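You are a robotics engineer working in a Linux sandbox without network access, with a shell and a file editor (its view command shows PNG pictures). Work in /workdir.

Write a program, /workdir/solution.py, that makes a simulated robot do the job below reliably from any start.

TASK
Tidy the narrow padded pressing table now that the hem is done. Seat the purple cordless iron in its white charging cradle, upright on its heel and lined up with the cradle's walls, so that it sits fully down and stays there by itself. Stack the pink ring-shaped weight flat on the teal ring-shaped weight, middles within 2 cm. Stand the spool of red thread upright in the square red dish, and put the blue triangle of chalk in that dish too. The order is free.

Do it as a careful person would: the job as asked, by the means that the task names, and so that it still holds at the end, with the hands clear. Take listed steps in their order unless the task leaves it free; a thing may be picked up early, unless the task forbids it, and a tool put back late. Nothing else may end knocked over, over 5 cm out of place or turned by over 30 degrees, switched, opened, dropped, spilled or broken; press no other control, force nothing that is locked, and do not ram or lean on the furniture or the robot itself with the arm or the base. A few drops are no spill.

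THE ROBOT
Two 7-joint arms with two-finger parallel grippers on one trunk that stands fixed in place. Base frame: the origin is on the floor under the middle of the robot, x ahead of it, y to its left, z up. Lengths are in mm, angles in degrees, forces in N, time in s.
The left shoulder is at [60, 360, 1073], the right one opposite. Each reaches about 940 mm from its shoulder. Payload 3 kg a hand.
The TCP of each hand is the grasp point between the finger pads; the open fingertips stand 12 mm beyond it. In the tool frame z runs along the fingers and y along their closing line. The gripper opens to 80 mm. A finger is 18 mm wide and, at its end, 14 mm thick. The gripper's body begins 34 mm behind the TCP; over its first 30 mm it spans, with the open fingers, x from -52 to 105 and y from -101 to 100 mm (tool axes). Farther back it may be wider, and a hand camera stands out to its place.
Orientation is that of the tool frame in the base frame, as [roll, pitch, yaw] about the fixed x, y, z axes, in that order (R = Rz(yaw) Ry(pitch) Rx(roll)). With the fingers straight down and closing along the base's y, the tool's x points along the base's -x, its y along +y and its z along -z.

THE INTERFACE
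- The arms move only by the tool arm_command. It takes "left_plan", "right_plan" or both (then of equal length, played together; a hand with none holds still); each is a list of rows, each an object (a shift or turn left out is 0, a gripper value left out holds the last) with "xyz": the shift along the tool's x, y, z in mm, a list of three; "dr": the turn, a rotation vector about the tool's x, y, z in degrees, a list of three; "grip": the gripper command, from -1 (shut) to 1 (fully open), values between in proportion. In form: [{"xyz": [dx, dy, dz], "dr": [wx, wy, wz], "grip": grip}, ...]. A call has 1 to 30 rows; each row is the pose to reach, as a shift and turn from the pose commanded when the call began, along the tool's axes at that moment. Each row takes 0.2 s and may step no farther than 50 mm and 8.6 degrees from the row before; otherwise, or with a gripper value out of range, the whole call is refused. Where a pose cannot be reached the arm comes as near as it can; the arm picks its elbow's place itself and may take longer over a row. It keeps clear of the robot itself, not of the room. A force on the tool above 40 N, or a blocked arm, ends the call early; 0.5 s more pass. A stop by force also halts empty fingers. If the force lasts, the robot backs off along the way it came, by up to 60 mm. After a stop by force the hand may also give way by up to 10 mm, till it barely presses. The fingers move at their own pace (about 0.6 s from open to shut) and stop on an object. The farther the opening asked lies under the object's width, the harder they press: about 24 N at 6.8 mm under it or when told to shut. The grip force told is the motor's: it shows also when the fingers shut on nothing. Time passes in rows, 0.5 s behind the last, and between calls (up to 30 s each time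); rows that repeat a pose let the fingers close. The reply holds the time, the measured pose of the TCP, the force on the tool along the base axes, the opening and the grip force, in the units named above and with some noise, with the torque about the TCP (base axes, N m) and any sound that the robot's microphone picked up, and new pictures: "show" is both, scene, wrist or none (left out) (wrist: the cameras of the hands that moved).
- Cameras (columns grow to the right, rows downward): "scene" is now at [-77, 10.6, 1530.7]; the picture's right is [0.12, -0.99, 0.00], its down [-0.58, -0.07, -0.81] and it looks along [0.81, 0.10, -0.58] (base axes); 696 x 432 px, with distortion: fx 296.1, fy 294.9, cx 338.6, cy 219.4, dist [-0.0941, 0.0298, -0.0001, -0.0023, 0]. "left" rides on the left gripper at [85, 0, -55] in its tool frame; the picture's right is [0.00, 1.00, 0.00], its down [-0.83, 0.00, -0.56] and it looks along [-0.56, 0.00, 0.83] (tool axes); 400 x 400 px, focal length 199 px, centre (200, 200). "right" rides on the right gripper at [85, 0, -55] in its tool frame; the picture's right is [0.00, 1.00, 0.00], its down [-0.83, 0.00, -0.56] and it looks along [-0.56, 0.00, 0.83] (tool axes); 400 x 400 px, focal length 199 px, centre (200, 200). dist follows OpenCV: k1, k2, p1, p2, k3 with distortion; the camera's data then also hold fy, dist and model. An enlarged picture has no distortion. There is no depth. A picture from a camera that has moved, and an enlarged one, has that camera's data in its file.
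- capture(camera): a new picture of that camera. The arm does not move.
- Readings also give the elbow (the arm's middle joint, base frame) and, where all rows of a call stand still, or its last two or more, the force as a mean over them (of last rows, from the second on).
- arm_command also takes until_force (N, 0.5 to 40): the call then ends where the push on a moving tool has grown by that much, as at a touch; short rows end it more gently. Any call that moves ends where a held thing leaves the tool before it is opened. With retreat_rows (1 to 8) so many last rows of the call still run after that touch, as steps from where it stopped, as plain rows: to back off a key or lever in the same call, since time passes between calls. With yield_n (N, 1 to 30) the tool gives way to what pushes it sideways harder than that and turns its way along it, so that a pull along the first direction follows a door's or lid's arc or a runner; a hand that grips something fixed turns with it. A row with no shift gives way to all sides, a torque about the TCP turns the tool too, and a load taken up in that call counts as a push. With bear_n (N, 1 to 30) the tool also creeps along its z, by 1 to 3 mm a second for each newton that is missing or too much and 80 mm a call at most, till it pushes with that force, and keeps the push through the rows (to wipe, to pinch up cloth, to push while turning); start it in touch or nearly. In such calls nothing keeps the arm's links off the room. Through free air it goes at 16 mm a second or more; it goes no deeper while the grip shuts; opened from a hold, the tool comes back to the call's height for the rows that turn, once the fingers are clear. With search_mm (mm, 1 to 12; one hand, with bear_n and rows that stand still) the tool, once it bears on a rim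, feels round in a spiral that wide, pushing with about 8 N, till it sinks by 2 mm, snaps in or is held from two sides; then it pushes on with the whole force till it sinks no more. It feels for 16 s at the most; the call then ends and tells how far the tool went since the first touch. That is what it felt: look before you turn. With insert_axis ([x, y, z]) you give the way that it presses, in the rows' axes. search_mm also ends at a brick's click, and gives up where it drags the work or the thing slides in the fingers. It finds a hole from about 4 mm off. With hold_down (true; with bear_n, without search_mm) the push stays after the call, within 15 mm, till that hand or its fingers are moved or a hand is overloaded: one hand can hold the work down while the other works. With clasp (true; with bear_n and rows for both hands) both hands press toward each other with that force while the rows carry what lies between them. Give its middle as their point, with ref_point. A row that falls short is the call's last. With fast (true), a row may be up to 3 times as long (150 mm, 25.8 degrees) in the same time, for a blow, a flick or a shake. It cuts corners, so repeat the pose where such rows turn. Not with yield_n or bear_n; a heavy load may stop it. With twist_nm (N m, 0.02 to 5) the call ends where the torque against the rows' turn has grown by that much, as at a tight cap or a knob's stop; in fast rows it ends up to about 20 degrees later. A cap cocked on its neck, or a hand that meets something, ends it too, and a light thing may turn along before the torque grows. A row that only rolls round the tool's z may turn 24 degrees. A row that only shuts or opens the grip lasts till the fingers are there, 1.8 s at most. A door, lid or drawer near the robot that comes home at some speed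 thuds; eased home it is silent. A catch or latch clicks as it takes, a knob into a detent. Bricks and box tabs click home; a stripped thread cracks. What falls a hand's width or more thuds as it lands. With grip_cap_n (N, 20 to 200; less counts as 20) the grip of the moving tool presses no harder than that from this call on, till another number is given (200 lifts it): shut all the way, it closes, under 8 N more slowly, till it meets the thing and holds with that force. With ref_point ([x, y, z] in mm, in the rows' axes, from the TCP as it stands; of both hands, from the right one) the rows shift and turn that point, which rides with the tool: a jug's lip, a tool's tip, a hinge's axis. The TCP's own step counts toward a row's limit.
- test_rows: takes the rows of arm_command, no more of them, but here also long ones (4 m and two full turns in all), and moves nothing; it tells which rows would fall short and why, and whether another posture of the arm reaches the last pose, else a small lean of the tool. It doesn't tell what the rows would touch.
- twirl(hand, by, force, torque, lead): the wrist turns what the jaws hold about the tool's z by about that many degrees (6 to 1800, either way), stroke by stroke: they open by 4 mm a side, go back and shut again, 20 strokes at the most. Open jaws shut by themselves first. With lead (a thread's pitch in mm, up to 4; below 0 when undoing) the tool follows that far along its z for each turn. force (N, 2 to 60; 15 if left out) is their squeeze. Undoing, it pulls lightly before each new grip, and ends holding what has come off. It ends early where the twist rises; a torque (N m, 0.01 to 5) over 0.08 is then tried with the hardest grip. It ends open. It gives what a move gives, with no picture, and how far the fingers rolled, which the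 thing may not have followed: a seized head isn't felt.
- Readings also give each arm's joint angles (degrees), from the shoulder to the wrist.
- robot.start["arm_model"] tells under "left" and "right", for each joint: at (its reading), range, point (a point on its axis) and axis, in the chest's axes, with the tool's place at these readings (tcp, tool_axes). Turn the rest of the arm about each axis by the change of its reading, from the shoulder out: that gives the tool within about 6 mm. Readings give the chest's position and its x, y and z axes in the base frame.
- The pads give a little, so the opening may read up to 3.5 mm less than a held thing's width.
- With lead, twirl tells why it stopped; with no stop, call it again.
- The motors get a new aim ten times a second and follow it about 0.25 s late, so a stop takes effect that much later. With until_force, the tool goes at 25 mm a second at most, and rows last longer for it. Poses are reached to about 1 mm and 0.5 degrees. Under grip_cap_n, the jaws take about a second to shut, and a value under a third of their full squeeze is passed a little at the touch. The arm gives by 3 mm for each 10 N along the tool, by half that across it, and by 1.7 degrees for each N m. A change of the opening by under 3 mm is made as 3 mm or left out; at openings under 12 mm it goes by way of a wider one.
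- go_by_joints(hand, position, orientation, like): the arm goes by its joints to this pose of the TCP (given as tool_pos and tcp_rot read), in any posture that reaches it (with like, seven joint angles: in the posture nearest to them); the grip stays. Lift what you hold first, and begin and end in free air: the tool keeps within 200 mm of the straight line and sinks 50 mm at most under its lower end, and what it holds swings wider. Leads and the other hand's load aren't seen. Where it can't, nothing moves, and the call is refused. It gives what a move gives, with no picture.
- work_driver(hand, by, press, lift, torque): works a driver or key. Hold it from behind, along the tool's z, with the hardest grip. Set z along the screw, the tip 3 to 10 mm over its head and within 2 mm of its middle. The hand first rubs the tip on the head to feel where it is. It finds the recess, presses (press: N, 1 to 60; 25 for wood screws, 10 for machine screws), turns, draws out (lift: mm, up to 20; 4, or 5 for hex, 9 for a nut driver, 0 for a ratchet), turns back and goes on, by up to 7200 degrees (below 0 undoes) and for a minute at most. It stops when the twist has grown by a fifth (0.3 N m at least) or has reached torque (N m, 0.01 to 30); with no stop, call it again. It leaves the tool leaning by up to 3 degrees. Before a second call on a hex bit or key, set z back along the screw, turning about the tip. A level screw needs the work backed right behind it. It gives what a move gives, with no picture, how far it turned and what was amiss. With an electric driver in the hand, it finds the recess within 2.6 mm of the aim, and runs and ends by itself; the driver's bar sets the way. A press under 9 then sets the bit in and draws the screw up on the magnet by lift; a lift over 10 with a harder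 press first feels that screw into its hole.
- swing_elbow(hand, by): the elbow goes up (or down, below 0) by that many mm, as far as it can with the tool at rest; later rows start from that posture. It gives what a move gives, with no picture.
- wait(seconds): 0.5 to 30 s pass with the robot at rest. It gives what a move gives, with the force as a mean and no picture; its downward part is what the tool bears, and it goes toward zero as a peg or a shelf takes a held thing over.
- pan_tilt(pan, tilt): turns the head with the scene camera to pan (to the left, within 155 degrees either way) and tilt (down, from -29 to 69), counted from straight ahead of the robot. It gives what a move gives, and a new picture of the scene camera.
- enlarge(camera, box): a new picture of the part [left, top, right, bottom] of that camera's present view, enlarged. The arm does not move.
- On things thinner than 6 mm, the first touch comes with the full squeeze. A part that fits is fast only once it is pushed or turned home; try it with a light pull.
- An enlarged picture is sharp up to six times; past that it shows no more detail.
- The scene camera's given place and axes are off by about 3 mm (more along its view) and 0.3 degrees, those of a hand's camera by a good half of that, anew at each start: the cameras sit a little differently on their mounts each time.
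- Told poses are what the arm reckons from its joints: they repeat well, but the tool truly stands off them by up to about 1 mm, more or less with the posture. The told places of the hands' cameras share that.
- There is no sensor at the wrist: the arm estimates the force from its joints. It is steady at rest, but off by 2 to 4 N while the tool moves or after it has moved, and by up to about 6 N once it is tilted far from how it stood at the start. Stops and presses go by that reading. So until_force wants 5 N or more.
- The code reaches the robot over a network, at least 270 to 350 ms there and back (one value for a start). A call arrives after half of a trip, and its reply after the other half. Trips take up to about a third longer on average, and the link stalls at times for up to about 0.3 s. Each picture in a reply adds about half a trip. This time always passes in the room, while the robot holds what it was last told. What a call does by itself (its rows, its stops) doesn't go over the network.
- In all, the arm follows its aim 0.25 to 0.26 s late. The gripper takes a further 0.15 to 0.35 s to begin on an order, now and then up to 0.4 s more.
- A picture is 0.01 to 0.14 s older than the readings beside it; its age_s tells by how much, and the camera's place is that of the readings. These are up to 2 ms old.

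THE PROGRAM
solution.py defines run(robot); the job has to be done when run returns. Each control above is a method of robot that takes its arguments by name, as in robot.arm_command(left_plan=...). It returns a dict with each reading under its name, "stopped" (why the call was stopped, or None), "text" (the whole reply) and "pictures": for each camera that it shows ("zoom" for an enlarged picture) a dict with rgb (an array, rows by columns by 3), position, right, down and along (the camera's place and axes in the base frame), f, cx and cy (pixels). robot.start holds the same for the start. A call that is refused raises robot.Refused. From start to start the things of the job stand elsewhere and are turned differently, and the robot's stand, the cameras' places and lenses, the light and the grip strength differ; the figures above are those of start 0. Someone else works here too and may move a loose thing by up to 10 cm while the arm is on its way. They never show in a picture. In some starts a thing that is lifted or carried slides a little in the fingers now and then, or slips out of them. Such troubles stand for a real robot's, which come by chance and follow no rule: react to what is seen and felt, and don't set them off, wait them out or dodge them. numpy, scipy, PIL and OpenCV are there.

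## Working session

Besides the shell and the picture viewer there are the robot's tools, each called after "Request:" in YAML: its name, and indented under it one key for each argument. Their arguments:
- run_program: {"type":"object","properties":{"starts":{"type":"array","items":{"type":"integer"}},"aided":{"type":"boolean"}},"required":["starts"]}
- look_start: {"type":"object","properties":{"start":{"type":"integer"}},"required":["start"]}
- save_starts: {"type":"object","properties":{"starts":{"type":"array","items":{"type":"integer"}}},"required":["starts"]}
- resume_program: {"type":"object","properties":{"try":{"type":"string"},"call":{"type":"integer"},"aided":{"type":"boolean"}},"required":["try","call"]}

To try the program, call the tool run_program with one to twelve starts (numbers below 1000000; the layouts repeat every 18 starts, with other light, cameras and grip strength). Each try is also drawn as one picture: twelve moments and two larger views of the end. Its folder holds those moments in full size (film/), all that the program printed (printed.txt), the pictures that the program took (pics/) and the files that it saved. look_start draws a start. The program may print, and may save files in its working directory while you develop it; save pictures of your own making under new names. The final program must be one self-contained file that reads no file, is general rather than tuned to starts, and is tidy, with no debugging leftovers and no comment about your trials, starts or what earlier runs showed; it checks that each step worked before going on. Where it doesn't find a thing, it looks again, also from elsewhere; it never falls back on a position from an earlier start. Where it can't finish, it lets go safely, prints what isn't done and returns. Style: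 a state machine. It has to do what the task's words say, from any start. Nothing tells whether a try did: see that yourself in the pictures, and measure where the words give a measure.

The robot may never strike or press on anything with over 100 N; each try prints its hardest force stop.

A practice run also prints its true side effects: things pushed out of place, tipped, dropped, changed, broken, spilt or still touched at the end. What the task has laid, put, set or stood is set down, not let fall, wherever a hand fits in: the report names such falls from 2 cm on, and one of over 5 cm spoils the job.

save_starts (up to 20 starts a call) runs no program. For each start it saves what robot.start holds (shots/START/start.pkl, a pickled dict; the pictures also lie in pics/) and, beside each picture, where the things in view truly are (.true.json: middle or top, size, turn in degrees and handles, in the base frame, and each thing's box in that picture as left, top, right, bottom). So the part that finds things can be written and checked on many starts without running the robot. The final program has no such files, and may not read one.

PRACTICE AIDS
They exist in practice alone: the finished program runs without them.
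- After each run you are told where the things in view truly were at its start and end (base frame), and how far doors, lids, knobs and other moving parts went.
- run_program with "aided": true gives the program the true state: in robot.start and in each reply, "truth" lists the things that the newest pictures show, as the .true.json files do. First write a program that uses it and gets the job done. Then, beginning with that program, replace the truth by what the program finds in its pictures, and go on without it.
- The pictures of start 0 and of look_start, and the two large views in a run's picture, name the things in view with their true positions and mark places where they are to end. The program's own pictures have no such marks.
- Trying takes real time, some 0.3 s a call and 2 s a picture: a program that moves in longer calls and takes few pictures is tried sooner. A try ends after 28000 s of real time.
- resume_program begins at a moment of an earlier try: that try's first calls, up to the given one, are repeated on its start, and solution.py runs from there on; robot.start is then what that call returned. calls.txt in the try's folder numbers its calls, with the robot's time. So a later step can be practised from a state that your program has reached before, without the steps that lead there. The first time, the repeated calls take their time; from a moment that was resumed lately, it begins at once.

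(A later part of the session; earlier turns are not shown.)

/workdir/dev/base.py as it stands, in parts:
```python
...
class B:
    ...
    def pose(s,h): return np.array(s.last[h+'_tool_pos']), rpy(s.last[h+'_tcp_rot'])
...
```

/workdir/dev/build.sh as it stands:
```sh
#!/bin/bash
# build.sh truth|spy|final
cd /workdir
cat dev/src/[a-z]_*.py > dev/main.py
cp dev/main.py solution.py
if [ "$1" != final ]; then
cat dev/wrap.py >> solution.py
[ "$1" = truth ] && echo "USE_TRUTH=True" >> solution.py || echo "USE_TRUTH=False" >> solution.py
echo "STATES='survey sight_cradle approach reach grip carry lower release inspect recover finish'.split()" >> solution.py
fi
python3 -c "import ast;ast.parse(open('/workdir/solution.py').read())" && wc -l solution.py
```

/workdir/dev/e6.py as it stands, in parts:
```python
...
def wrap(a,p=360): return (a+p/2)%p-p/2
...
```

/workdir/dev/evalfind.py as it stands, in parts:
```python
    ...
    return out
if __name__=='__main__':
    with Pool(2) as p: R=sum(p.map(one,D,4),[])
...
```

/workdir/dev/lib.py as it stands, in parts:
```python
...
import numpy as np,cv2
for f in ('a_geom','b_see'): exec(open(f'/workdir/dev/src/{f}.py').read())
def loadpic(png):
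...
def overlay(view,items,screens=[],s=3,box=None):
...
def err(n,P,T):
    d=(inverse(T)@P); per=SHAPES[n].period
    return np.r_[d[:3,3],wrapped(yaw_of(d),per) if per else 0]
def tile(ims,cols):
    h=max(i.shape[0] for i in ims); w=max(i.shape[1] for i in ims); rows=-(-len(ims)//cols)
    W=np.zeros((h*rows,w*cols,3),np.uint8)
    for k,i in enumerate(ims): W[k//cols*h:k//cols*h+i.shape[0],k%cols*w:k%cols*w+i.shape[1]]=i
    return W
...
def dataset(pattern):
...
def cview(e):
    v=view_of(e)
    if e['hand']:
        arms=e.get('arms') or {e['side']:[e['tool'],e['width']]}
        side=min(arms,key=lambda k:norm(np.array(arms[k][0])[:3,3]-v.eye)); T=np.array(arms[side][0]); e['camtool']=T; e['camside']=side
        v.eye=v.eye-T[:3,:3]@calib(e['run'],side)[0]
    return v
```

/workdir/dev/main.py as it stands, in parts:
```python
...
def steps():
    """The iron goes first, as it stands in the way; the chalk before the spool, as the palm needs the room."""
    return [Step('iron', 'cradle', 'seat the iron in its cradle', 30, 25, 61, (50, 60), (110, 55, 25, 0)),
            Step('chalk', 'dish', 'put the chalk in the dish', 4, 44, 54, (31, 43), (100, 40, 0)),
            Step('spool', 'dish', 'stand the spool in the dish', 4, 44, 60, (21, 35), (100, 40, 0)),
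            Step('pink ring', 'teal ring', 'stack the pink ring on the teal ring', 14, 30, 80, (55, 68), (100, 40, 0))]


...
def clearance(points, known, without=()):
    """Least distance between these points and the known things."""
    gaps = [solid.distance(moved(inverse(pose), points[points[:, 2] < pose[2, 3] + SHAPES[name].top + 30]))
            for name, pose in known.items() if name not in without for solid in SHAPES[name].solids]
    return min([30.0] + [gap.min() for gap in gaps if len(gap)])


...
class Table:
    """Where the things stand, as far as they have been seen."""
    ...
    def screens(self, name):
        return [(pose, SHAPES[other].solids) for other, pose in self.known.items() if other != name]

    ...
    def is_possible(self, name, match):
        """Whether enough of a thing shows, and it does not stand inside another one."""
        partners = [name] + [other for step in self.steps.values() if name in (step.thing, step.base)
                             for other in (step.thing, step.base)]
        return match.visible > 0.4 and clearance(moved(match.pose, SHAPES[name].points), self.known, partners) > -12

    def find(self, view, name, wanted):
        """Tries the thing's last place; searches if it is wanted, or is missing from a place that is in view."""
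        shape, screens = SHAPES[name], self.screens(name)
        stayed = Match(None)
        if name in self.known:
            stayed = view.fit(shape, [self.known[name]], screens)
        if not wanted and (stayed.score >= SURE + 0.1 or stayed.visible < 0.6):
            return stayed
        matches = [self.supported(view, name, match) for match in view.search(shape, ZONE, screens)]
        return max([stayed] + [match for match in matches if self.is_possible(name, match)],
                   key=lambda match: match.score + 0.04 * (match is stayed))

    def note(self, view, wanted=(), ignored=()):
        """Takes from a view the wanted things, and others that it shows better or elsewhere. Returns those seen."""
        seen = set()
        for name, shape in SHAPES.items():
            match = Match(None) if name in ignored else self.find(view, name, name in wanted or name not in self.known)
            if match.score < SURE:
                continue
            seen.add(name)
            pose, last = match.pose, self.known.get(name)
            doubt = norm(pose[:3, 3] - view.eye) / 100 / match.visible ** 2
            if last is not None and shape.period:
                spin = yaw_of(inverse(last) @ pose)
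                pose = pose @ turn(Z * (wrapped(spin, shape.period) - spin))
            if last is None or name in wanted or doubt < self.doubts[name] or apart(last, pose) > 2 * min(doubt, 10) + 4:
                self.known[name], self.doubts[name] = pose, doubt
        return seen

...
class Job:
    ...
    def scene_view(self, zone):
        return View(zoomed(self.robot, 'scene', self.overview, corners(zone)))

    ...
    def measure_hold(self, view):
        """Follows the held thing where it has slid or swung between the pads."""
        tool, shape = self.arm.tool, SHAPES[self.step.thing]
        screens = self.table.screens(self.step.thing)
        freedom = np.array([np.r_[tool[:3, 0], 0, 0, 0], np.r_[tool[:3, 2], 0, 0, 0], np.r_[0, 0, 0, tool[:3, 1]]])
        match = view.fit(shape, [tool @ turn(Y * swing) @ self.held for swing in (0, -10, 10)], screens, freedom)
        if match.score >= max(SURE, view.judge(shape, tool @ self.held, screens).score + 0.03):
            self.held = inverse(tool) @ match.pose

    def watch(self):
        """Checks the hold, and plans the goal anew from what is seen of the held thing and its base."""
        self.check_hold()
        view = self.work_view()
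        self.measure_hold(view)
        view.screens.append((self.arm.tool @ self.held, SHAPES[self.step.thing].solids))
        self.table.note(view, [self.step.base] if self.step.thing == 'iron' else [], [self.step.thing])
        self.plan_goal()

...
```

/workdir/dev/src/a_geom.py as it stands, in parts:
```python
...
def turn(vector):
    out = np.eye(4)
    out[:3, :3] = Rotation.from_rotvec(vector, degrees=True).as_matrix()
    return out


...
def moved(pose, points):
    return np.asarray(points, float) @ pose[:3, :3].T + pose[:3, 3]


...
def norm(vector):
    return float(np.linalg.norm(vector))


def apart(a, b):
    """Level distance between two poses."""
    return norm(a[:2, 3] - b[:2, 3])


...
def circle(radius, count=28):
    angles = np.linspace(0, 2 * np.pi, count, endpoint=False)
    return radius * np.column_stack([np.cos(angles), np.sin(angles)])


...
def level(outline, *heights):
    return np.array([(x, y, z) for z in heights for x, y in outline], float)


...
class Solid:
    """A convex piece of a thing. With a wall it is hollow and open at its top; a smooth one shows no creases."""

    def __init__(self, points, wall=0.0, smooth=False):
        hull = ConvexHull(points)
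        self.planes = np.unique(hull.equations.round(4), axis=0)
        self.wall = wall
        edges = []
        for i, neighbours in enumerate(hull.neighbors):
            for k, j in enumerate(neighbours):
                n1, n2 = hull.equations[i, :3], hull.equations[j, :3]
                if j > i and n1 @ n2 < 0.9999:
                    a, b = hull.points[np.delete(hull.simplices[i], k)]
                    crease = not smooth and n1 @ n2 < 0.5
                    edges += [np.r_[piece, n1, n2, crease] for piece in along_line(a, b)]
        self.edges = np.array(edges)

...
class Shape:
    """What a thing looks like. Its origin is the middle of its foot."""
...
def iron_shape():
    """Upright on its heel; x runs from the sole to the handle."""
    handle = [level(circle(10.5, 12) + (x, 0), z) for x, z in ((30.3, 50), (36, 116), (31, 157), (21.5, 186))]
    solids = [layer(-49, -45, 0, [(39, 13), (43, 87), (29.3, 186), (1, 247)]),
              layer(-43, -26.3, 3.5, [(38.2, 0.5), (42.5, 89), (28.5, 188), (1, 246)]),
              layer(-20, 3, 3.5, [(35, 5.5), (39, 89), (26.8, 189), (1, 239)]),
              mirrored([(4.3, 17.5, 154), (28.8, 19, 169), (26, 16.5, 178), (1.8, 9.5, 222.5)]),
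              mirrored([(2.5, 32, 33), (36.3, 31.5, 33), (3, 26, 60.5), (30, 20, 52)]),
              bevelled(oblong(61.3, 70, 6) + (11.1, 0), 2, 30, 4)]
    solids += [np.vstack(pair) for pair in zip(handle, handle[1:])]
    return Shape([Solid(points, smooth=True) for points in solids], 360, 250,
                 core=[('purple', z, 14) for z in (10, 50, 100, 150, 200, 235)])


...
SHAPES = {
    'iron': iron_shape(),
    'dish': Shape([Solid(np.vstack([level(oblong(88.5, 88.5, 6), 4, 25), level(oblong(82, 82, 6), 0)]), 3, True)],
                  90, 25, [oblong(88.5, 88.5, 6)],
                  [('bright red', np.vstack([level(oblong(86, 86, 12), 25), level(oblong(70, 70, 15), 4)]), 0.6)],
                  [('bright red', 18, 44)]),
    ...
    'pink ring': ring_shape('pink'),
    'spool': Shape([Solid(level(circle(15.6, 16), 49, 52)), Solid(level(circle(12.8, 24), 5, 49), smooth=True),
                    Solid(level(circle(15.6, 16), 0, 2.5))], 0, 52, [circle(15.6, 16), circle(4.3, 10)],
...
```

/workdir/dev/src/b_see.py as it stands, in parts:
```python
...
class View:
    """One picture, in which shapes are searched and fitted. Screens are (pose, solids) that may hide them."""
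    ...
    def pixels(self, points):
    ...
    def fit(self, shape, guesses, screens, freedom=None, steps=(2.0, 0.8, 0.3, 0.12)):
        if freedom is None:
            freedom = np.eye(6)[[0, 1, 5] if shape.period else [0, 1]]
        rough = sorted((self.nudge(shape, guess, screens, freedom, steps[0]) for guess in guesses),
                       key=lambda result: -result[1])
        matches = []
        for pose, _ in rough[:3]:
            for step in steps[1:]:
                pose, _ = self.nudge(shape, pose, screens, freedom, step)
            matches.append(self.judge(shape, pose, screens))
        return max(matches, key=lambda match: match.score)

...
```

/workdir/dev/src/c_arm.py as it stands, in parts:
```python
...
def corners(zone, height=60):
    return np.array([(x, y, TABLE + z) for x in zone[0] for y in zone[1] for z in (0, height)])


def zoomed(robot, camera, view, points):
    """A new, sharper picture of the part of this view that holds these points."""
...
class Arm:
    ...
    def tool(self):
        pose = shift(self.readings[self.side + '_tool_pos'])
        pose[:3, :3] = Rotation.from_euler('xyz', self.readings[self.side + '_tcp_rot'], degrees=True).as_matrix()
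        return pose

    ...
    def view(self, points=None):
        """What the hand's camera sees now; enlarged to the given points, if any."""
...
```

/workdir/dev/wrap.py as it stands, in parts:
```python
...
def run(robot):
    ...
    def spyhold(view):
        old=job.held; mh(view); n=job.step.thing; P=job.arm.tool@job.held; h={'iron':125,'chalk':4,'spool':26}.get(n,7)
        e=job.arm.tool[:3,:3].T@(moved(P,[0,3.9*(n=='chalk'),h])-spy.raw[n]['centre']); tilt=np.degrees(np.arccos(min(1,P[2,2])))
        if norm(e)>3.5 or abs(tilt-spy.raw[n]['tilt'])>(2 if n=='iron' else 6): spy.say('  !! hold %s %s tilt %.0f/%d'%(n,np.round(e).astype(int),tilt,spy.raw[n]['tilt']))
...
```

View /tmp/m.png

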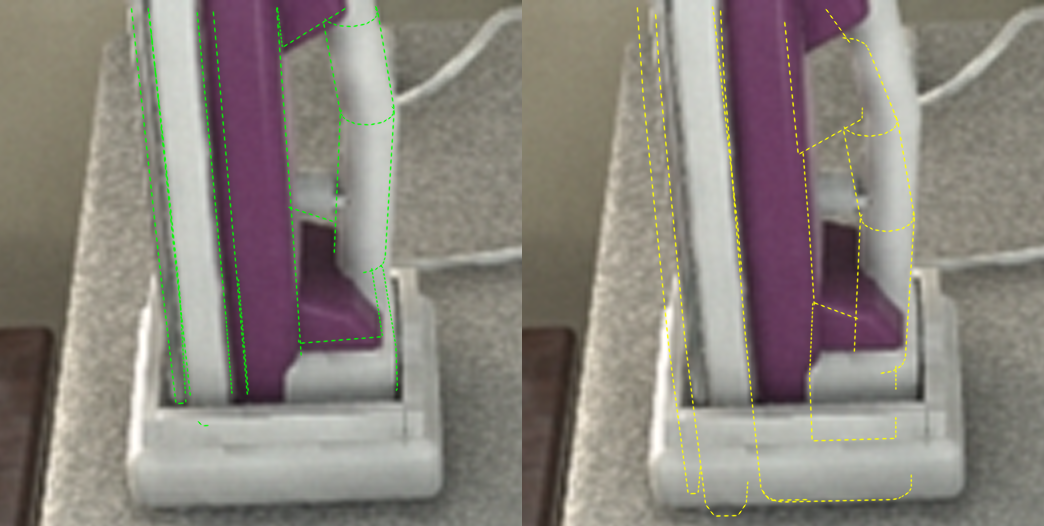

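```bash
cd /workdir && python3 - <<'E'
import re
def sub(f,a,b):
    s=open(f).read(); assert s.count(a)==1,(f,a,s.count(a)); open(f,'w').write(s.replace(a,b))
A,B,C,D,E=['dev/src/%s.py'%n for n in('a_geom','b_see','c_arm','d_plan','e_job')]
# tubes without end edges
sub(A,'''    """A convex piece of a thing. With a wall it is hollow and open at its top; a smooth one shows no creases."""

    def __init__(self, points, wall=0.0, smooth=False):''','''    """A convex piece of a thing. With a wall it is hollow and open at its top.

    A smooth one shows no creases; a joined one goes on above and below, so its level edges do not show."""

    def __init__(self, points, wall=0.0, smooth=False, joined=False):''')
sub(A,'''                if j > i and n1 @ n2 < 0.9999:''','''                if j > i and n1 @ n2 < 0.9999 and not (joined and max(abs(n1[2]), abs(n2[2])) > 0.99):''')
sub(A,'''    solids += [np.vstack(pair) for pair in zip(handle, handle[1:])]
    return Shape([Solid(points, smooth=True) for points in solids], 360, 250,
''','''    bars = [Solid(np.vstack(pair), smooth=True, joined=True) for pair in zip(handle, handle[1:])]
    return Shape([Solid(points, smooth=True) for points in solids] + bars, 360, 250,
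''')
sub(A,"Solid(level(circle(12.8, 24), 5, 49), smooth=True),","Solid(level(circle(12.8, 24), 5, 49), smooth=True),")
# step size follows the distance
sub(B,'''        rough = sorted((self.nudge''','''        steps = np.array(steps) * max(1.0, norm(guesses[0][:3, 3] - self.eye) / 550)
        rough = sorted((self.nudge''')
sub(D,'''        partners = [name] + [other for step in self.steps.values() if name in (step.thing, step.base)
                             for other in (step.thing, step.base)]
        return match.visible > 0.4 and clearance(moved(match.pose, SHAPES[name].points), self.known, partners) > -12
''','''        return match.visible > 0.4 and clearance(moved(match.pose, SHAPES[name].points), self.known, [name]) > -12
''')
sub(D,"match.score + 0.04 * (match is stayed))","match.score + (0.04 if wanted else 0.15) * (match is stayed))")
sub(D,'''            if last is None or name in wanted or doubt < self.doubts[name] or apart(last, pose) > 2 * min(doubt, 10) + 4:
''','''            if (last is None or doubt < self.doubts[name] or name in wanted and match.visible > 0.45
                    or apart(last, pose) > 2 * min(doubt, 10) + 4):
''')
sub(E,"self.table.note(view, [self.step.base] if self.step.thing == 'iron' else [], [self.step.thing])","self.table.note(view, [self.step.base], [self.step.thing])")
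sub(E,'''        freedom = np.array([np.r_[tool[:3, 0], 0, 0, 0], np.r_[tool[:3, 2], 0, 0, 0], np.r_[0, 0, 0, tool[:3, 1]]])
        match = view.fit(shape, [tool @ turn(Y * swing) @ self.held for swing in (0, -10, 10)], screens, freedom)
''','''        lever = tool[:3, :3] @ self.held[:3, 3]
        freedom = [np.r_[Z, 0, 0, 0], np.r_[np.cross(np.radians(tool[:3, 1]), lever), tool[:3, 1]]]
        if self.watcher is not self.arm:   # only a view from the side shows a slide along the fingers
            freedom.append(np.r_[tool[:3, 2], 0, 0, 0])
        guesses = [tool @ turn(Y * swing) @ self.held for swing in (0, -10, 10)]
        match = view.fit(shape, guesses, screens, np.array(freedom))
''')
sub(E,'''        return View(zoomed(self.robot, 'scene', self.overview, corners(zone)))''','''        points = [corners(zone)] + [moved(pose, Z * SHAPES[name].top) for name, pose in self.known.items()
                                    if zone[0][0] < pose[0, 3] < zone[0][1]]
        return View(zoomed(self.robot, 'scene', self.overview, np.vstack(points)))''')
sub('dev/wrap.py',"e=job.arm.tool[:3,:3].T@(moved(P,[0,3.9*(n=='chalk'),h])-spy.raw[n]['centre'])","e=job.arm.tool[:3,:3].T@(moved(P,[0,0,h])-spy.T[n][:3,3]-[0,0,h])")
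E
cat > /tmp/t7.py <<'E'
exec(open('/workdir/dev/lib.py').read())
D=[e for e in dataset('014*') if e['state']=='survey']
for e in D:
    v=cview(e); T=e['T']
    if 'known' not in e: continue
    K=e['known']; o=[]
    for n in K:
        scr=[(P,SHAPES[k].solids) for k,P in K.items() if k!=n]
        m=v.fit(SHAPES[n],[K[n]],scr); o.append('%s %.2f %.2f %s'%(n,m.score,m.visible,err(n,m.pose,T[n]).round().astype(int)))
    print(e['run'][4:],e['call'],' | '.join(o))
E
python3 /tmp/t7.py; grep -n "" runs/014_start26/pics/004_zoom.json | head -50 | tr -d '\n' | cut -c1-900
```

```text
start25 42 dish 0.81 1.00 [-2 -7  0  1] | teal ring 0.69 1.00 [8 1 0 0] | pink ring 0.73 1.00 [ 6 -4  0  0] | spool 0.55 1.00 [-3  8  0  0] | chalk 0.67 1.00 [-1  4  0  0] | cradle 0.55 0.80 [6 8 0 0] | iron 0.54 0.77 [7 4 0 0]
start25 64 dish 0.81 1.00 [-2 -7  0  0] | teal ring 0.69 1.00 [7 1 0 0] | pink ring 0.74 1.00 [ 5 -4  0  0] | spool 0.54 1.00 [-2  8  0  0] | cradle 0.56 0.80 [6 8 0 0] | iron 0.54 0.77 [7 4 0 0] | chalk 0.67 1.00 [-4  3  0  1]
start25 88 dish 0.78 0.92 [-2 -7  0  1] | teal ring 0.69 1.00 [7 1 0 0] | pink ring 0.73 1.00 [ 5 -4  0  0] | cradle 0.56 0.80 [6 8 0 0] | iron 0.54 0.77 [7 4 0 0] | chalk 0.70 1.00 [-4  3  0  0] | spool 0.67 0.98 [-2  6  0  0]
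start25 118 dish 0.78 0.92 [-2 -7  0  1] | teal ring 0.54 0.38 [8 0 0 0] | cradle 0.55 0.80 [6 8 0 0] | iron 0.54 0.77 [7 4 0 0] | chalk 0.72 1.00 [-4  3  0  2] | spool 0.67 0.98 [-2  6  0  0] | pink ring 0.70 0.80 [ 7 -2  0  0]
start26 42 dish 0.81 1.00 [ 1 -5  0  0] | teal ring 0.73 1.00 [-3  8  0  0] | pink ring 0.66 1.00 [0 6 0 0] | spool 0.53 1.00 [-5  2  0  0] | chalk 0.55 1.00 [ 1 -5  0 -1] | cradle 0.56 0.84 [ -2 -11   0   0] | iron 0.54 0.69 [ -3 -16   0   5]
start26 64 dish 0.81 1.00 [ 1 -6  0  0] | teal ring 0.72 1.00 [-3  8  0  0] | pink ring 0.66 1.00 [0 5 0 0] | spool 0.52 1.00 [-6  2  0  0] | cradle 0.56 0.84 [ -2 -11   0   0] | iron 0.54 0.69 [ -3 -16   0   5] | chalk 0.76 0.84 [ 1 -3  0  0]
start26 79 dish 0.81 1.00 [ 1 -6  0  0] | teal ring 0.72 1.00 [-3  8  0  0] | pink ring 0.66 1.00 [0 6 0 0] | cradle 0.56 0.84 [ -2 -10   0   0] | iron 0.54 0.69 [ -3 -16   0   5] | chalk 0.76 0.84 [ 1 -3  0  0] | spool 0.53 1.00 [-6  2  0  0]
start26 100 dish 0.79 0.92 [ 1 -6  0 -1] | teal ring 0.72 1.00 [-3  8  0  0] | pink ring 0.66 1.00 [0 6 0 0] | cradle 0.55 0.83 [ -1 -10   0  -1] | iron 0.54 0.70 [ -3 -16   0   5] | chalk 0.75 0.84 [ 1 -3  0  0] | spool 0.69 1.00 [-5  1  0  0]
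start26 117 dish 0.79 0.92 [ 1 -6  0 -1] | teal ring 0.73 1.00 [-3  8  0  0] | pink ring 0.66 1.00 [0 6 0 0] | cradle 0.55 0.83 [ -1 -10   0   0] | iron 0.54 0.69 [ -2 -17   0   5] | chalk 0.75 0.84 [ 1 -3  0  0] | spool 0.70 1.00 [-5  1  0  0]
start26 140 dish 0.79 0.91 [ 1 -6  0 -1] | teal ring 0.00 0.25 [ 5 -5  0  0] | cradle 0.55 0.83 [ -1 -10   0   0] | iron 0.54 0.69 [ -2 -17   0   5] | chalk 0.77 0.84 [ 1 -3  0  0] | spool 0.70 1.00 [-5  1  0  0] | pink ring 0.74 1.00 [-1  9  0  0]
1:{"position": [-82.7, 0.1, 1517.0], "right": [0.0008, -1.0, 0.0], "down": [-0.7075, -0.0006, -0.7067], "along": [0.7067, 0.0006, -0.7075], "f": 600.9, "cx": 335.4, "cy": 198.4, "age_s": 0.022}
```

```bash
cd /workdir && dev/build.sh spy
```

```text
1146 solution.py
```

Request:
run_program:
  starts: [27,28,29,30,31,32,33,34]
  aided: true

```text
start 27: the program ran to its end; ended at 245 s after 116 calls; force stops 0; side effects: none; picture: runs/015_start27/film.png
truly, at the start (base frame, mm): cordless iron middle [605.0, -37.0, 1022.0], turned -86.0 degrees; iron charging base top [797.0, 81.0, 927.0], turned -86.0 degrees; pattern weight middle [484.0, 48.0, 904.0], turned 58.0 degrees; pattern weight middle [653.0, 75.0, 904.0], turned -101.0 degrees; thread spool middle [420.0, -88.0, 923.0], turned 169.0 degrees; red sorting dish middle [361.0, 7.0, 909.0], turned -86.0 degrees; tailors chalk middle [392.0, 137.0, 901.0], turned 97.0 degrees; cordless iron heat dial middle [606.0, -52.0, 982.0], turned to 0.0 degrees (shut 0.0, open 180.0); thimble middle [339.0, -95.0, 909.0], turned -86.0 degrees; iron charging base middle [797.0, 81.0, 919.0], turned -86.0 degrees
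truly, at the end (base frame, mm): cordless iron middle [797.0, 74.0, 1052.0], turned -86.0 degrees; iron charging base top [797.0, 81.0, 927.0], turned -86.0 degrees; pattern weight middle [654.0, 74.0, 918.0], turned 78.0 degrees; pattern weight middle [653.0, 75.0, 904.0], turned -101.0 degrees; thread spool middle [380.0, 27.0, 927.0], turned 175.0 degrees; red sorting dish middle [361.0, 7.0, 909.0], turned -86.0 degrees; tailors chalk middle [344.0, 1.0, 905.0], turned 122.0 degrees; door magnet middle [855.0, -368.0, 1240.0], turned -86.0 degrees; thimble middle [339.0, -95.0, 909.0], turned -86.0 degrees
truly, parts that move: cordless iron heat dial turns from 0 (shut) to 180 (open) degrees: 0 at the start, 0 to 0 on the way, 0 at the end; right leaf's pull-out prop slides from 0 (shut) to 160 (open) mm: 0 at the start, 0 to 0 on the way, 0 at the end; left leaf's pull-out prop slides from 0 (shut) to 160 (open) mm: 0 at the start, 0 to 0 on the way, 0 at the end; left table leaf turns from 0 (shut) to 90 (open) degrees: -0 at the start, -0 to -0 on the way, -0 at the end; treadle top right drawer slides from 0 (shut) to 240 (open) mm: 0 at the start, 0 to 0 on the way, 0 at the end; right table leaf turns from 0 (shut) to 90 (open) degrees: -0 at the start, -0 to -0 on the way, -0 at the end
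[0] 
[38] si ap9 re gr19 ca ca ca ca lo29 re in
  ## in hand chalk [-0.  1. -0.] tilt 3 w 36 carry 58
  ## in hand chalk [-1.  1.  0.] tilt 5 w 36 lower 61
[64] ap42 re gr50 ca ca ca ca lo58 re in
  !! hold spool [ 4  0 -2] tilt 4/1 grip 76
  ## in hand spool [ 0. -1.  0.] tilt 3 w 27 carry 80
  !! hold spool [ 3  0 -2] tilt 0/3 carry 80
  ## in hand spool [ 0.  0. -0.] tilt 3 w 27 carry 82
  !! hold spool [ 3  0 -1] tilt 0/3 carry 82
  ## in hand spool [ 1. -0. -0.] tilt 4 w 27 lower 85
[88] ap66 re gr74 ca ca ca ca lo82 re in
  unseen teal ring carry 104
  unseen teal ring inspect 114
[114] ap90 re gr98 ca ca ca ca ca lo108 re in
All done.
calls 116 time 244.6 cpu 46

start 28: the program ran to its end; ended at 240 s after 108 calls; force stops 0; side effects: none; picture: runs/015_start28/film.png
truly, at the start (base frame, mm): cordless iron middle [588.0, -18.0, 1022.0], turned -85.0 degrees; iron charging base top [779.0, 102.0, 927.0], turned -85.0 degrees; pattern weight middle [457.0, 115.0, 904.0], turned -85.0 degrees; pattern weight middle [548.0, 94.0, 904.0], turned 166.0 degrees; thread spool middle [462.0, 30.0, 923.0], turned -33.0 degrees; red sorting dish middle [344.0, 26.0, 909.0], turned -85.0 degrees; tailors chalk middle [354.0, 148.0, 901.0], turned 23.0 degrees; cordless iron heat dial middle [589.0, -32.0, 982.0], turned to 0.0 degrees (shut 0.0, open 180.0); door magnet middle [839.0, -347.0, 1240.0], turned -85.0 degrees; thimble middle [322.0, -77.0, 909.0], turned -85.0 degrees; iron charging base middle [779.0, 102.0, 919.0], turned -85.0 degrees
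truly, at the end (base frame, mm): cordless iron middle [778.0, 95.0, 1052.0], turned -86.0 degrees; iron charging base top [779.0, 102.0, 927.0], turned -85.0 degrees; pattern weight middle [545.0, 96.0, 918.0], turned -86.0 degrees; pattern weight middle [548.0, 93.0, 904.0], turned 166.0 degrees; thread spool middle [362.0, 47.0, 927.0], turned -28.0 degrees; red sorting dish middle [344.0, 26.0, 909.0], turned -85.0 degrees; tailors chalk middle [329.0, 24.0, 905.0], turned 5.0 degrees; door magnet middle [839.0, -347.0, 1240.0], turned -85.0 degrees
truly, parts that move: cordless iron heat dial turns from 0 (shut) to 180 (open) degrees: 0 at the start, 0 to 0 on the way, 0 at the end; left leaf's pull-out prop slides from 0 (shut) to 160 (open) mm: 0 at the start, 0 to 0 on the way, 0 at the end; right leaf's pull-out prop slides from 0 (shut) to 160 (open) mm: 0 at the start, 0 to 0 on the way, 0 at the end; left table leaf turns from 0 (shut) to 90 (open) degrees: -0 at the start, -0 to -0 on the way, -0 at the end
[0] 
[43] si ap9 re gr19 ca ca ca ca lo29 ca lo34 re in
  unseen dish lower 64
[67] ap47 re gr55 ca ca ca lo61 re in
[89] ap69 re gr77 ca ca ca lo83 re in
  stop 103 carry stopped in row 6 (left hand): the held thing left the tool; the comman
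carry: the pink ring is not in the fingers (opening 54 mm)
[105] ap91 re gr98 ca ca re
  ## moved pink ring [456.0, 115.0, 938.0] -85.0 -> [545.0, 96.0, 918.0] -86.0 tilt 0 in survey
All done.
calls 108 time 238.2 cpu 44

start 29: the program ran to its end; ended at 246 s after 117 calls; force stops 0; side effects: none; picture: runs/015_start29/film.png
truly, at the start (base frame, mm): cordless iron middle [545.0, -9.0, 1022.0], turned -83.0 degrees; iron charging base top [732.0, 117.0, 927.0], turned -83.0 degrees; pattern weight middle [436.0, 73.0, 904.0], turned -174.0 degrees; pattern weight middle [547.0, 162.0, 904.0], turned -55.0 degrees; thread spool middle [448.0, -51.0, 923.0], turned 160.0 degrees; red sorting dish middle [343.0, 41.0, 909.0], turned -173.0 degrees; tailors chalk middle [352.0, 149.0, 901.0], turned -19.0 degrees; cordless iron heat dial middle [547.0, -24.0, 982.0], turned to 0.0 degrees (shut 0.0, open 180.0); door magnet middle [807.0, -330.0, 1240.0], turned -83.0 degrees; iron charging base middle [732.0, 117.0, 919.0], turned -83.0 degrees; thimble middle [281.0, -76.0, 909.0], turned -83.0 degrees
truly, at the end (base frame, mm): cordless iron middle [732.0, 112.0, 1052.0], turned -84.0 degrees; iron charging base top [732.0, 117.0, 927.0], turned -83.0 degrees; pattern weight middle [548.0, 161.0, 918.0], turned 146.0 degrees; pattern weight middle [547.0, 162.0, 904.0], turned -55.0 degrees; thread spool middle [362.0, 61.0, 927.0], turned 159.0 degrees; red sorting dish middle [344.0, 41.0, 909.0], turned -173.0 degrees; tailors chalk middle [334.0, 33.0, 905.0], turned -112.0 degrees; door magnet middle [807.0, -330.0, 1240.0], turned -83.0 degrees
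truly, parts that move: cordless iron heat dial turns from 0 (shut) to 180 (open) degrees: 0 at the start, 0 to 0 on the way, 0 at the end; left leaf's pull-out prop slides from 0 (shut) to 160 (open) mm: 0 at the start, 0 to 0 on the way, 0 at the end; right leaf's pull-out prop slides from 0 (shut) to 160 (open) mm: 0 at the start, 0 to 0 on the way, 0 at the end; left table leaf turns from 0 (shut) to 90 (open) degrees: -0 at the start, -0 to -0 on the way, -0 at the end; treadle top right drawer slides from 0 (shut) to 240 (open) mm: 0 at the start, 0 to 0 on the way, 0 at the end
[0] 
[38] si ap9 re gr19 ca ca ca ca lo29 re in
  ## moved chalk [352.0, 149.0, 901.0] -19.0 -> [298.0, 139.0, 901.0] -16.0 tilt 0 in reach
  unseen dish lower 65
[68] ap42 re ap49 re gr56 ca ca ca lo62 re in
  !! hold spool [4 0 0] tilt 0/0 lower 89
[92] ap70 re gr78 ca ca ca ca lo86 re in
  unseen teal ring carry 105
  unseen teal ring inspect 115
[115] ap94 re gr101 ca ca ca ca lo109 re in
All done.
calls 117 time 245.1 cpu 50

start 30: the program ran to its end; ended at 236 s after 109 calls; force stops 0; side effects: none; picture: runs/015_start30/film.png
truly, at the start (base frame, mm): cordless iron middle [550.0, -78.0, 1022.0], turned -94.0 degrees; iron charging base top [758.0, 10.0, 927.0], turned -94.0 degrees; pattern weight middle [429.0, 85.0, 904.0], turned -179.0 degrees; pattern weight middle [529.0, 33.0, 904.0], turned 19.0 degrees; thread spool middle [472.0, -44.0, 923.0], turned 73.0 degrees; red sorting dish middle [316.0, 3.0, 909.0], turned -94.0 degrees; tailors chalk middle [426.0, 7.0, 901.0], turned 84.0 degrees; cordless iron heat dial middle [549.0, -93.0, 982.0], turned to 0.0 degrees (shut 0.0, open 180.0); door magnet middle [748.0, -442.0, 1240.0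], turned -94.0 degrees; iron charging base middle [758.0, 10.0, 919.0], turned -94.0 degrees; left locker left door middle [752.0, -464.0, 825.0], turned to 0.0 degrees (shut 0.0, open 100.0); thimble middle [279.0, -95.0, 909.0], turned -94.0 degrees; iron base cord middle [962.0, -146.0, 898.0]
truly, at the end (base frame, mm): cordless iron middle [756.0, 8.0, 1052.0], turned -94.0 degrees; iron charging base top [758.0, 10.0, 927.0], turned -94.0 degrees; pattern weight middle [529.0, 33.0, 918.0], turned -179.0 degrees; pattern weight middle [529.0, 33.0, 904.0], turned 19.0 degrees; thread spool middle [337.0, 20.0, 927.0], turned 68.0 degrees; red sorting dish middle [316.0, 3.0, 909.0], turned -94.0 degrees; tailors chalk middle [298.0, -1.0, 905.0], turned 116.0 degrees
truly, parts that move: cordless iron heat dial turns from 0 (shut) to 180 (open) degrees: 0 at the start, 0 to 0 on the way, 0 at the end; left locker left door turns from 0 (shut) to 100 (open) degrees: 0 at the start, 0 to 0 on the way, 0 at the end; left leaf's pull-out prop slides from 0 (shut) to 160 (open) mm: 0 at the start, 0 to 0 on the way, 0 at the end; right leaf's pull-out prop slides from 0 (shut) to 160 (open) mm: 0 at the start, 0 to 0 on the way, 0 at the end; right table leaf turns from 0 (shut) to 90 (open) degrees: -0 at the start, -0 to -0 on the way, -0 at the end; left table leaf turns from 0 (shut) to 90 (open) degrees: -0 at the start, -0 to -0 on the way, -0 at the end; treadle top right drawer slides from 0 (shut) to 240 (open) mm: 0 at the start, 0 to 0 on the way, 0 at the end
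[0] 
  !! wrong iron [10  5  0  1] inspect 37
[38] si ap9 re gr19 ca ca ca ca lo29 re in
  ## moved spool [472.0, -44.0, 923.0] 73.0 -> [527.0, -45.0, 923.0] 74.0 tilt 0 in reach
[62] ap42 re gr50 ca ca ca lo56 re in
  unseen dish grip 74
  unseen dish carry 76
[86] ap64 re gr72 ca ca ca ca lo80 re in
  unseen teal ring inspect 107
[107] ap88 re gr95 ca ca ca lo101 re in
All done.
calls 109 time 235.1 cpu 44

start 31: the program ran to its end; ended at 264 s after 125 calls; force stops 0; side effects: none; picture: runs/015_start31/film.png
truly, at the start (base frame, mm): cordless iron middle [565.0, -133.0, 1022.0], turned -94.0 degrees; iron charging base top [772.0, -43.0, 927.0], turned -94.0 degrees; pattern weight middle [477.0, 28.0, 904.0], turned -87.0 degrees; pattern weight middle [612.0, 28.0, 904.0], turned 170.0 degrees; thread spool middle [464.0, -131.0, 923.0], turned -28.0 degrees; red sorting dish middle [330.0, -55.0, 909.0], turned -94.0 degrees; tailors chalk middle [489.0, -54.0, 901.0], turned -86.0 degrees; cordless iron heat dial middle [565.0, -148.0, 982.0], turned to 0.0 degrees (shut 0.0, open 180.0); door magnet middle [766.0, -495.0, 1240.0], turned -94.0 degrees; thimble middle [294.0, -153.0, 909.0], turned -94.0 degrees
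truly, at the end (base frame, mm): cordless iron middle [770.0, -48.0, 1052.0], turned -94.0 degrees; iron charging base top [772.0, -43.0, 927.0], turned -94.0 degrees; pattern weight middle [613.0, 28.0, 918.0], turned -86.0 degrees; pattern weight middle [612.0, 28.0, 904.0], turned 170.0 degrees; thread spool middle [350.0, -37.0, 927.0], turned -31.0 degrees; red sorting dish middle [330.0, -55.0, 909.0], turned -94.0 degrees; tailors chalk middle [316.0, -53.0, 905.0], turned -6.0 degrees; thimble middle [294.0, -153.0, 909.0], turned -94.0 degrees
truly, parts that move: cordless iron heat dial turns from 0 (shut) to 180 (open) degrees: 0 at the start, 0 to 0 on the way, 0 at the end; left leaf's pull-out prop slides from 0 (shut) to 160 (open) mm: 0 at the start, 0 to 0 on the way, 0 at the end; right leaf's pull-out prop slides from 0 (shut) to 160 (open) mm: 0 at the start, 0 to 0 on the way, 0 at the end; left table leaf turns from 0 (shut) to 90 (open) degrees: -0 at the start, -0 to -0 on the way, -0 at the end; right table leaf turns from 0 (shut) to 90 (open) degrees: -0 at the start, -0 to -0 on the way, -0 at the end; treadle top right drawer slides from 0 (shut) to 240 (open) mm: 0 at the start, 0 to 0 on the way, 0 at the end
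[0] 
  !! wrong iron [-7  3  0 10] inspect 37
[38] si ap9 re gr19 ca ca ca ca lo29 re in
  ## moved chalk [489.0, -54.0, 901.0] -86.0 -> [566.0, -45.0, 901.0] -90.0 tilt 0 in reach
  unseen dish grip 58
  unseen dish carry 60
  ## in hand chalk [-0. -0.  0.] tilt 3 w 37 carry 64
  ## in hand chalk [ 0. -0. -0.] tilt 3 w 37 lower 67
  !! wrong dish [ -3 -10   0  -2] lower 67
  ## in hand chalk [0. 0. 0.] tilt 3 w 37 lower 69
  unseen dish lower 72
[75] ap42 re ap49 re gr56 ca ca ca ca lo64 ca lo69 re in
  unseen dish grip 87
  !! hold spool [ 3  1 -2] tilt 3/0 carry 93
  ## in hand spool [-1.  0. -0.] tilt 3 w 31 lower 96
[99] ap77 re gr85 ca ca ca ca lo93 re in
  !! wrong teal ring [-7  2  0  0] carry 113
  unseen teal ring inspect 123
[123] ap101 re gr109 ca ca ca ca lo117 re in
All done.
calls 125 time 263.4 cpu 49

start 32: the program ran to its end; ended at 237 s after 114 calls; force stops 0; side effects: none; picture: runs/015_start32/film.png
truly, at the start (base frame, mm): cordless iron middle [571.0, -88.0, 1022.0], turned -93.0 degrees; iron charging base top [776.0, 4.0, 927.0], turned -93.0 degrees; pattern weight middle [495.0, 79.0, 904.0], turned -174.0 degrees; pattern weight middle [652.0, 84.0, 904.0], turned -36.0 degrees; thread spool middle [435.0, -64.0, 923.0], turned 53.0 degrees; red sorting dish middle [342.0, -17.0, 909.0], turned -155.0 degrees; tailors chalk middle [343.0, 88.0, 901.0], turned -93.0 degrees; cordless iron heat dial middle [570.0, -103.0, 982.0], turned to 0.0 degrees (shut 0.0, open 180.0); thimble middle [299.0, -110.0, 909.0], turned -93.0 degrees; iron charging base middle [776.0, 4.0, 919.0], turned -93.0 degrees
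truly, at the end (base frame, mm): cordless iron middle [774.0, -2.0, 1052.0], turned -93.0 degrees; iron charging base top [776.0, 3.0, 927.0], turned -93.0 degrees; pattern weight middle [653.0, 83.0, 918.0], turned -174.0 degrees; pattern weight middle [652.0, 84.0, 904.0], turned -36.0 degrees; thread spool middle [334.0, -39.0, 927.0], turned 55.0 degrees; red sorting dish middle [342.0, -16.0, 909.0], turned -155.0 degrees; tailors chalk middle [356.0, -4.0, 905.0], turned -35.0 degrees; door magnet middle [775.0, -449.0, 1240.0], turned -93.0 degrees; thimble middle [299.0, -110.0, 909.0], turned -93.0 degrees
truly, parts that move: cordless iron heat dial turns from 0 (shut) to 180 (open) degrees: 0 at the start, 0 to 0 on the way, 0 at the end; left leaf's pull-out prop slides from 0 (shut) to 160 (open) mm: 0 at the start, 0 to 0 on the way, 0 at the end; right leaf's pull-out prop slides from 0 (shut) to 160 (open) mm: 0 at the start, 0 to 0 on the way, 0 at the end; left table leaf turns from 0 (shut) to 90 (open) degrees: -0 at the start, -0 to -0 on the way, -0 at the end; treadle top right drawer slides from 0 (shut) to 240 (open) mm: 0 at the start, 0 to 0 on the way, 0 at the end
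[0] 
[38] si ap9 re gr19 ca ca ca ca lo29 re in
  ## in hand chalk [ 0.  1. -1.] tilt 3 w 36 carry 58
[64] ap42 re gr50 ca ca ca ca lo58 re in
[86] ap66 re gr74 ca ca ca lo80 re in
  unseen teal ring carry 102
  unseen teal ring inspect 112
[112] ap88 re gr96 ca ca ca ca ca lo106 re in
All done.
calls 114 time 235.9 cpu 47

start 33: the program ran to its end; ended at 273 s after 131 calls; force stops 0; side effects: none; picture: runs/015_start33/film.png
truly, at the start (base frame, mm): cordless iron middle [672.0, -93.0, 1022.0], turned -91.0 degrees; iron charging base top [874.0, 8.0, 927.0], turned -91.0 degrees; pattern weight middle [590.0, 56.0, 904.0], turned 169.0 degrees; pattern weight middle [747.0, 59.0, 904.0], turned 116.0 degrees; thread spool middle [436.0, -128.0, 923.0], turned 88.0 degrees; red sorting dish middle [433.0, -26.0, 909.0], turned -91.0 degrees; tailors chalk middle [465.0, 99.0, 901.0], turned 92.0 degrees; cordless iron heat dial middle [672.0, -107.0, 982.0], turned to 0.0 degrees (shut 0.0, open 180.0); thimble middle [402.0, -126.0, 909.0], turned -91.0 degrees
truly, at the end (base frame, mm): cordless iron middle [873.0, 1.0, 1052.0], turned -91.0 degrees; iron charging base top [874.0, 7.0, 927.0], turned -91.0 degrees; pattern weight middle [748.0, 59.0, 918.0], turned 169.0 degrees; pattern weight middle [747.0, 59.0, 904.0], turned 116.0 degrees; thread spool middle [453.0, -46.0, 927.0], turned 69.0 degrees; red sorting dish middle [434.0, -27.0, 909.0], turned -91.0 degrees; tailors chalk middle [426.0, -15.0, 905.0], turned 31.0 degrees; thimble middle [402.0, -126.0, 909.0], turned -91.0 degrees
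truly, parts that move: cordless iron heat dial turns from 0 (shut) to 180 (open) degrees: 0 at the start, 0 to 0 on the way, 0 at the end; left leaf's pull-out prop slides from 0 (shut) to 160 (open) mm: 0 at the start, 0 to 0 on the way, 0 at the end; right leaf's pull-out prop slides from 0 (shut) to 160 (open) mm: 0 at the start, 0 to 0 on the way, 0 at the end; left table leaf turns from 0 (shut) to 90 (open) degrees: -0 at the start, -0 to -0 on the way, -0 at the end; treadle top right drawer slides from 0 (shut) to 240 (open) mm: 0 at the start, 0 to 0 on the way, 0 at the end; right table leaf turns from 0 (shut) to 90 (open) degrees: -0 at the start, -0 to -0 on the way, -0 at the end
[0] 
[40] si ap9 re gr19 ca ca ca ca ca lo31 re in
  !! hold chalk [ 6  0 -2] tilt 6/0 grip 54
  ## in hand chalk [-0. -0.  0.] tilt 5 w 36 carry 58
  !! hold chalk [ 6  0 -3] tilt 0/5 carry 58
  !! wrong spool [-1 13  0  0] carry 58
  ## in hand chalk [-0.  1. -0.] tilt 6 w 36 carry 60
  !! hold chalk [ 6 -1 -2] tilt 0/6 carry 60
  ## in hand chalk [-0.  1. -1.] tilt 6 w 36 lower 63
  !! hold chalk [ 6 -1 -2] tilt 0/6 lower 63
  ## in hand chalk [-0.  0.  0.] tilt 5 w 36 lower 65
  !! hold chalk [ 6  0 -3] tilt 0/5 lower 65
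  ## in hand chalk [-0. -0.  0.] tilt 6 w 36 lower 68
  !! hold chalk [ 6  0 -3] tilt 0/6 lower 68
  ## in hand chalk [-0. -0.  1.] tilt 5 w 36 lower 70
  !! hold chalk [ 6  0 -3] tilt 0/5 lower 70
  ## in hand chalk [0. 1. 1.] tilt 5 w 36 carry 72
  !! hold chalk [ 6 -1 -3] tilt 0/5 carry 72
  ## in hand chalk [0. 1. 0.] tilt 6 w 36 carry 74
  !! hold chalk [ 6 -1 -3] tilt 0/6 carry 74
  ## in hand chalk [ 0.  1. -0.] tilt 5 w 36 carry 76
  !! hold chalk [ 6 -1 -3] tilt 0/5 carry 76
  !! wrong spool [-1 13  0  0] carry 76
  ## in hand chalk [-0.  0. -0.] tilt 6 w 36 lower 79
  !! hold chalk [ 6  0 -2] tilt 0/6 lower 79
  unseen dish lower 79
[82] ap44 re gr52 ca ca ca ca lo60 ca lo65 ca ca ca ca lo76 re in
[103] ap84 re gr91 ca ca ca lo97 re in
  !! wrong teal ring [-9 -2  0  0] carry 117
  unseen teal ring carry 119
  unseen teal ring inspect 129
[129] ap105 re gr113 ca ca ca ca ca lo123 re in
All done.
calls 131 time 272.5 cpu 54

start 34: the program ran to its end; ended at 280 s after 124 calls; force stops 0; side effects: none; picture: runs/015_start34/film.png
truly, at the start (base frame, mm): cordless iron middle [570.0, -3.0, 1022.0], turned -86.0 degrees; iron charging base top [762.0, 114.0, 927.0], turned -86.0 degrees; pattern weight middle [468.0, 132.0, 904.0], turned -14.0 degrees; pattern weight middle [580.0, 117.0, 904.0], turned -21.0 degrees; thread spool middle [483.0, 11.0, 923.0], turned -86.0 degrees; red sorting dish middle [326.0, 43.0, 909.0], turned -86.0 degrees; tailors chalk middle [316.0, 125.0, 901.0], turned -14.0 degrees; cordless iron heat dial middle [571.0, -18.0, 982.0], turned to 0.0 degrees (shut 0.0, open 180.0); iron charging base middle [762.0, 114.0, 919.0], turned -86.0 degrees; left locker left door middle [825.0, -356.0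, 825.0], turned to 0.0 degrees (shut 0.0, open 100.0)
truly, at the end (base frame, mm): cordless iron middle [761.0, 111.0, 1052.0], turned -87.0 degrees; iron charging base top [762.0, 114.0, 927.0], turned -86.0 degrees; pattern weight middle [581.0, 117.0, 918.0], turned -20.0 degrees; pattern weight middle [580.0, 117.0, 904.0], turned -21.0 degrees; thread spool middle [344.0, 62.0, 927.0], turned -81.0 degrees; red sorting dish middle [326.0, 43.0, 909.0], turned -86.0 degrees; tailors chalk middle [317.0, 36.0, 905.0], turned -114.0 degrees; door magnet middle [818.0, -335.0, 1240.0], turned -86.0 degrees
truly, parts that move: cordless iron heat dial turns from 0 (shut) to 180 (open) degrees: 0 at the start, 0 to 0 on the way, 0 at the end; left locker left door turns from 0 (shut) to 100 (open) degrees: 0 at the start, 0 to 0 on the way, 0 at the end; left leaf's pull-out prop slides from 0 (shut) to 160 (open) mm: 0 at the start, 0 to 0 on the way, 0 at the end; right leaf's pull-out prop slides from 0 (shut) to 160 (open) mm: 0 at the start, 0 to 0 on the way, 0 at the end; left table leaf turns from 0 (shut) to 90 (open) degrees: -0 at the start, -0 to -0 on the way, -0 at the end; treadle top right drawer slides from 0 (shut) to 240 (open) mm: 0 at the start, 0 to 0 on the way, 0 at the end; right table leaf turns from 0 (shut) to 90 (open) degrees: -0 at the start, -0 to -0 on the way, -0 at the end
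[0] 
  !! wrong chalk [7 0 0 8] survey 4
  !! hold iron [3 1 1] tilt 1/0 lower 34
  !! wrong cradle [ -6   5   0 -90] inspect 40
[40] si ap9 re gr19 ca ca ca ca ca lo31 re in
  !! wrong cradle [  5   5   0 -90] sight_cradle 48
[51] si ap49
[75] ap55 re gr63 ca ca ca lo69 re in
  unseen dish grip 87
  unseen dish carry 89
[99] ap77 re gr85 ca ca ca ca lo93 re in
  !! wrong teal ring [-11   4   0   0] grip 110
  !! wrong teal ring [-9  3  0  0] carry 112
  ## in hand pink ring [-0. -1. -1.] tilt 3 w 62 carry 114
  ## in hand pink ring [ 0. -1.  0.] tilt 3 w 62 carry 116
  ## in hand pink ring [ 4. -1. -1.] tilt 0 w 60 lower 119
  !! hold pink ring [-2  1  4] tilt 1/0 lower 119
  unseen teal ring lower 119
  unseen teal ring inspect 122
[122] ap101 re gr108 ca ca ca ca lo116 re in
All done.
calls 124 time 279.1 cpu 60
```

```bash
cd /workdir && cat > dev/case.py <<'E'
# case.py run call name [run call name ...] : what find() sees
exec(open('/workdir/dev/lib.py').read())
for f in ('c_arm','d_plan'): exec(open(f'/workdir/dev/src/{f}.py').read())
def setup(e):
    v=cview(e); t=Table(steps()); t.known.update(e.get('known',{}))
    if e.get('held') is not None: v.screens.append((e['tool']@e['held'],SHAPES[e['thing']].solids))
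    return v,t
if __name__=='__main__':
  ims=[]; a=sys.argv[1:]
  for run,call,n in zip(a[::3],a[1::3],a[2::3]):
    e=[e for e in dataset(run) if e['call']==int(call)][0]; v,t=setup(e); T=e['T'][n]; scr=t.screens(n); S=SHAPES[n]
    f=lambda m:'%.2f v%.2f %s'%(m.score,m.visible,err(n,m.pose,T).round(1))
    tm=v.fit(S,[T],scr); m=t.find(v,n,True)
    print(run,call,n,e['state'],'dist %.0f'%norm(v.eye-T[:3,3]),'| true:',f(tm),'| stayed:',f(v.fit(S,[t.known[n]],scr)) if n in t.known else '-','| chosen:',f(m))
    px=v.pixels(moved(T,S.points)); c=(px.min(0)+px.max(0))/2; r=(px.max(0)-px.min(0)).max()*.5+25; box=np.r_[c-r,c+r].clip(0)
    s=max(1,int(round(210/r))); im=overlay(v,[(S,T,(0,255,0)),(S,m.pose,(0,255,255))],scr,s,box); ims.append(cv2.resize(im,(420,int(420*im.shape[0]/im.shape[1]))))
  cv2.imwrite('/tmp/m.png',tile(ims,3))
E
python3 dev/case.py 015_start34 40 cradle 015_start34 48 cradle 015_start31 67 dish 015_start34 110 'teal ring' 015_start33 117 'teal ring' 015_start33 58 spool
```

```text
015_start34 40 cradle inspect dist 305 | true: 0.56 v0.55 [-0.3  0.8  0.   0.4] | stayed: 0.55 v0.55 [-0.5  0.9  0.   0.4] | chosen: 0.55 v0.55 [-0.5  0.9  0.   0.4]
015_start34 48 cradle sight_cradle dist 355 | true: 0.63 v0.66 [-0.1  0.6  0.   0.4] | stayed: 0.56 v0.58 [ -5.5   5.    0.  -89.5] | chosen: 0.63 v0.66 [-0.1  0.6  0.   0.4]
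015_start31 67 dish lower dist 120 | true: 0.25 v0.77 [ 1.3 -3.   0.   0.3] | stayed: 0.30 v0.78 [-2.3 -3.1  0.   0.2] | chosen: 0.30 v0.78 [-2.3 -3.1  0.   0.2]
015_start34 110 teal ring grip dist 206 | true: 0.56 v0.44 [-3.1 -0.5  0.   0. ] | stayed: 0.56 v0.43 [-3.1 -1.   0.   0. ] | chosen: 0.56 v0.43 [-3.1 -1.   0.   0. ]
015_start33 117 teal ring carry dist 263 | true: 0.67 v0.88 [1.8 6.1 0.  0. ] | stayed: 0.66 v0.88 [1.8 5.7 0.  0. ] | chosen: 0.66 v0.88 [1.8 5.7 0.  0. ]
015_start33 58 spool carry dist 229 | true: 0.62 v0.65 [7.7 1.4 0.  0. ] | stayed: 0.61 v0.65 [7.4 1.4 0.  0. ] | chosen: 0.61 v0.65 [7.4 1.4 0.  0. ]
```

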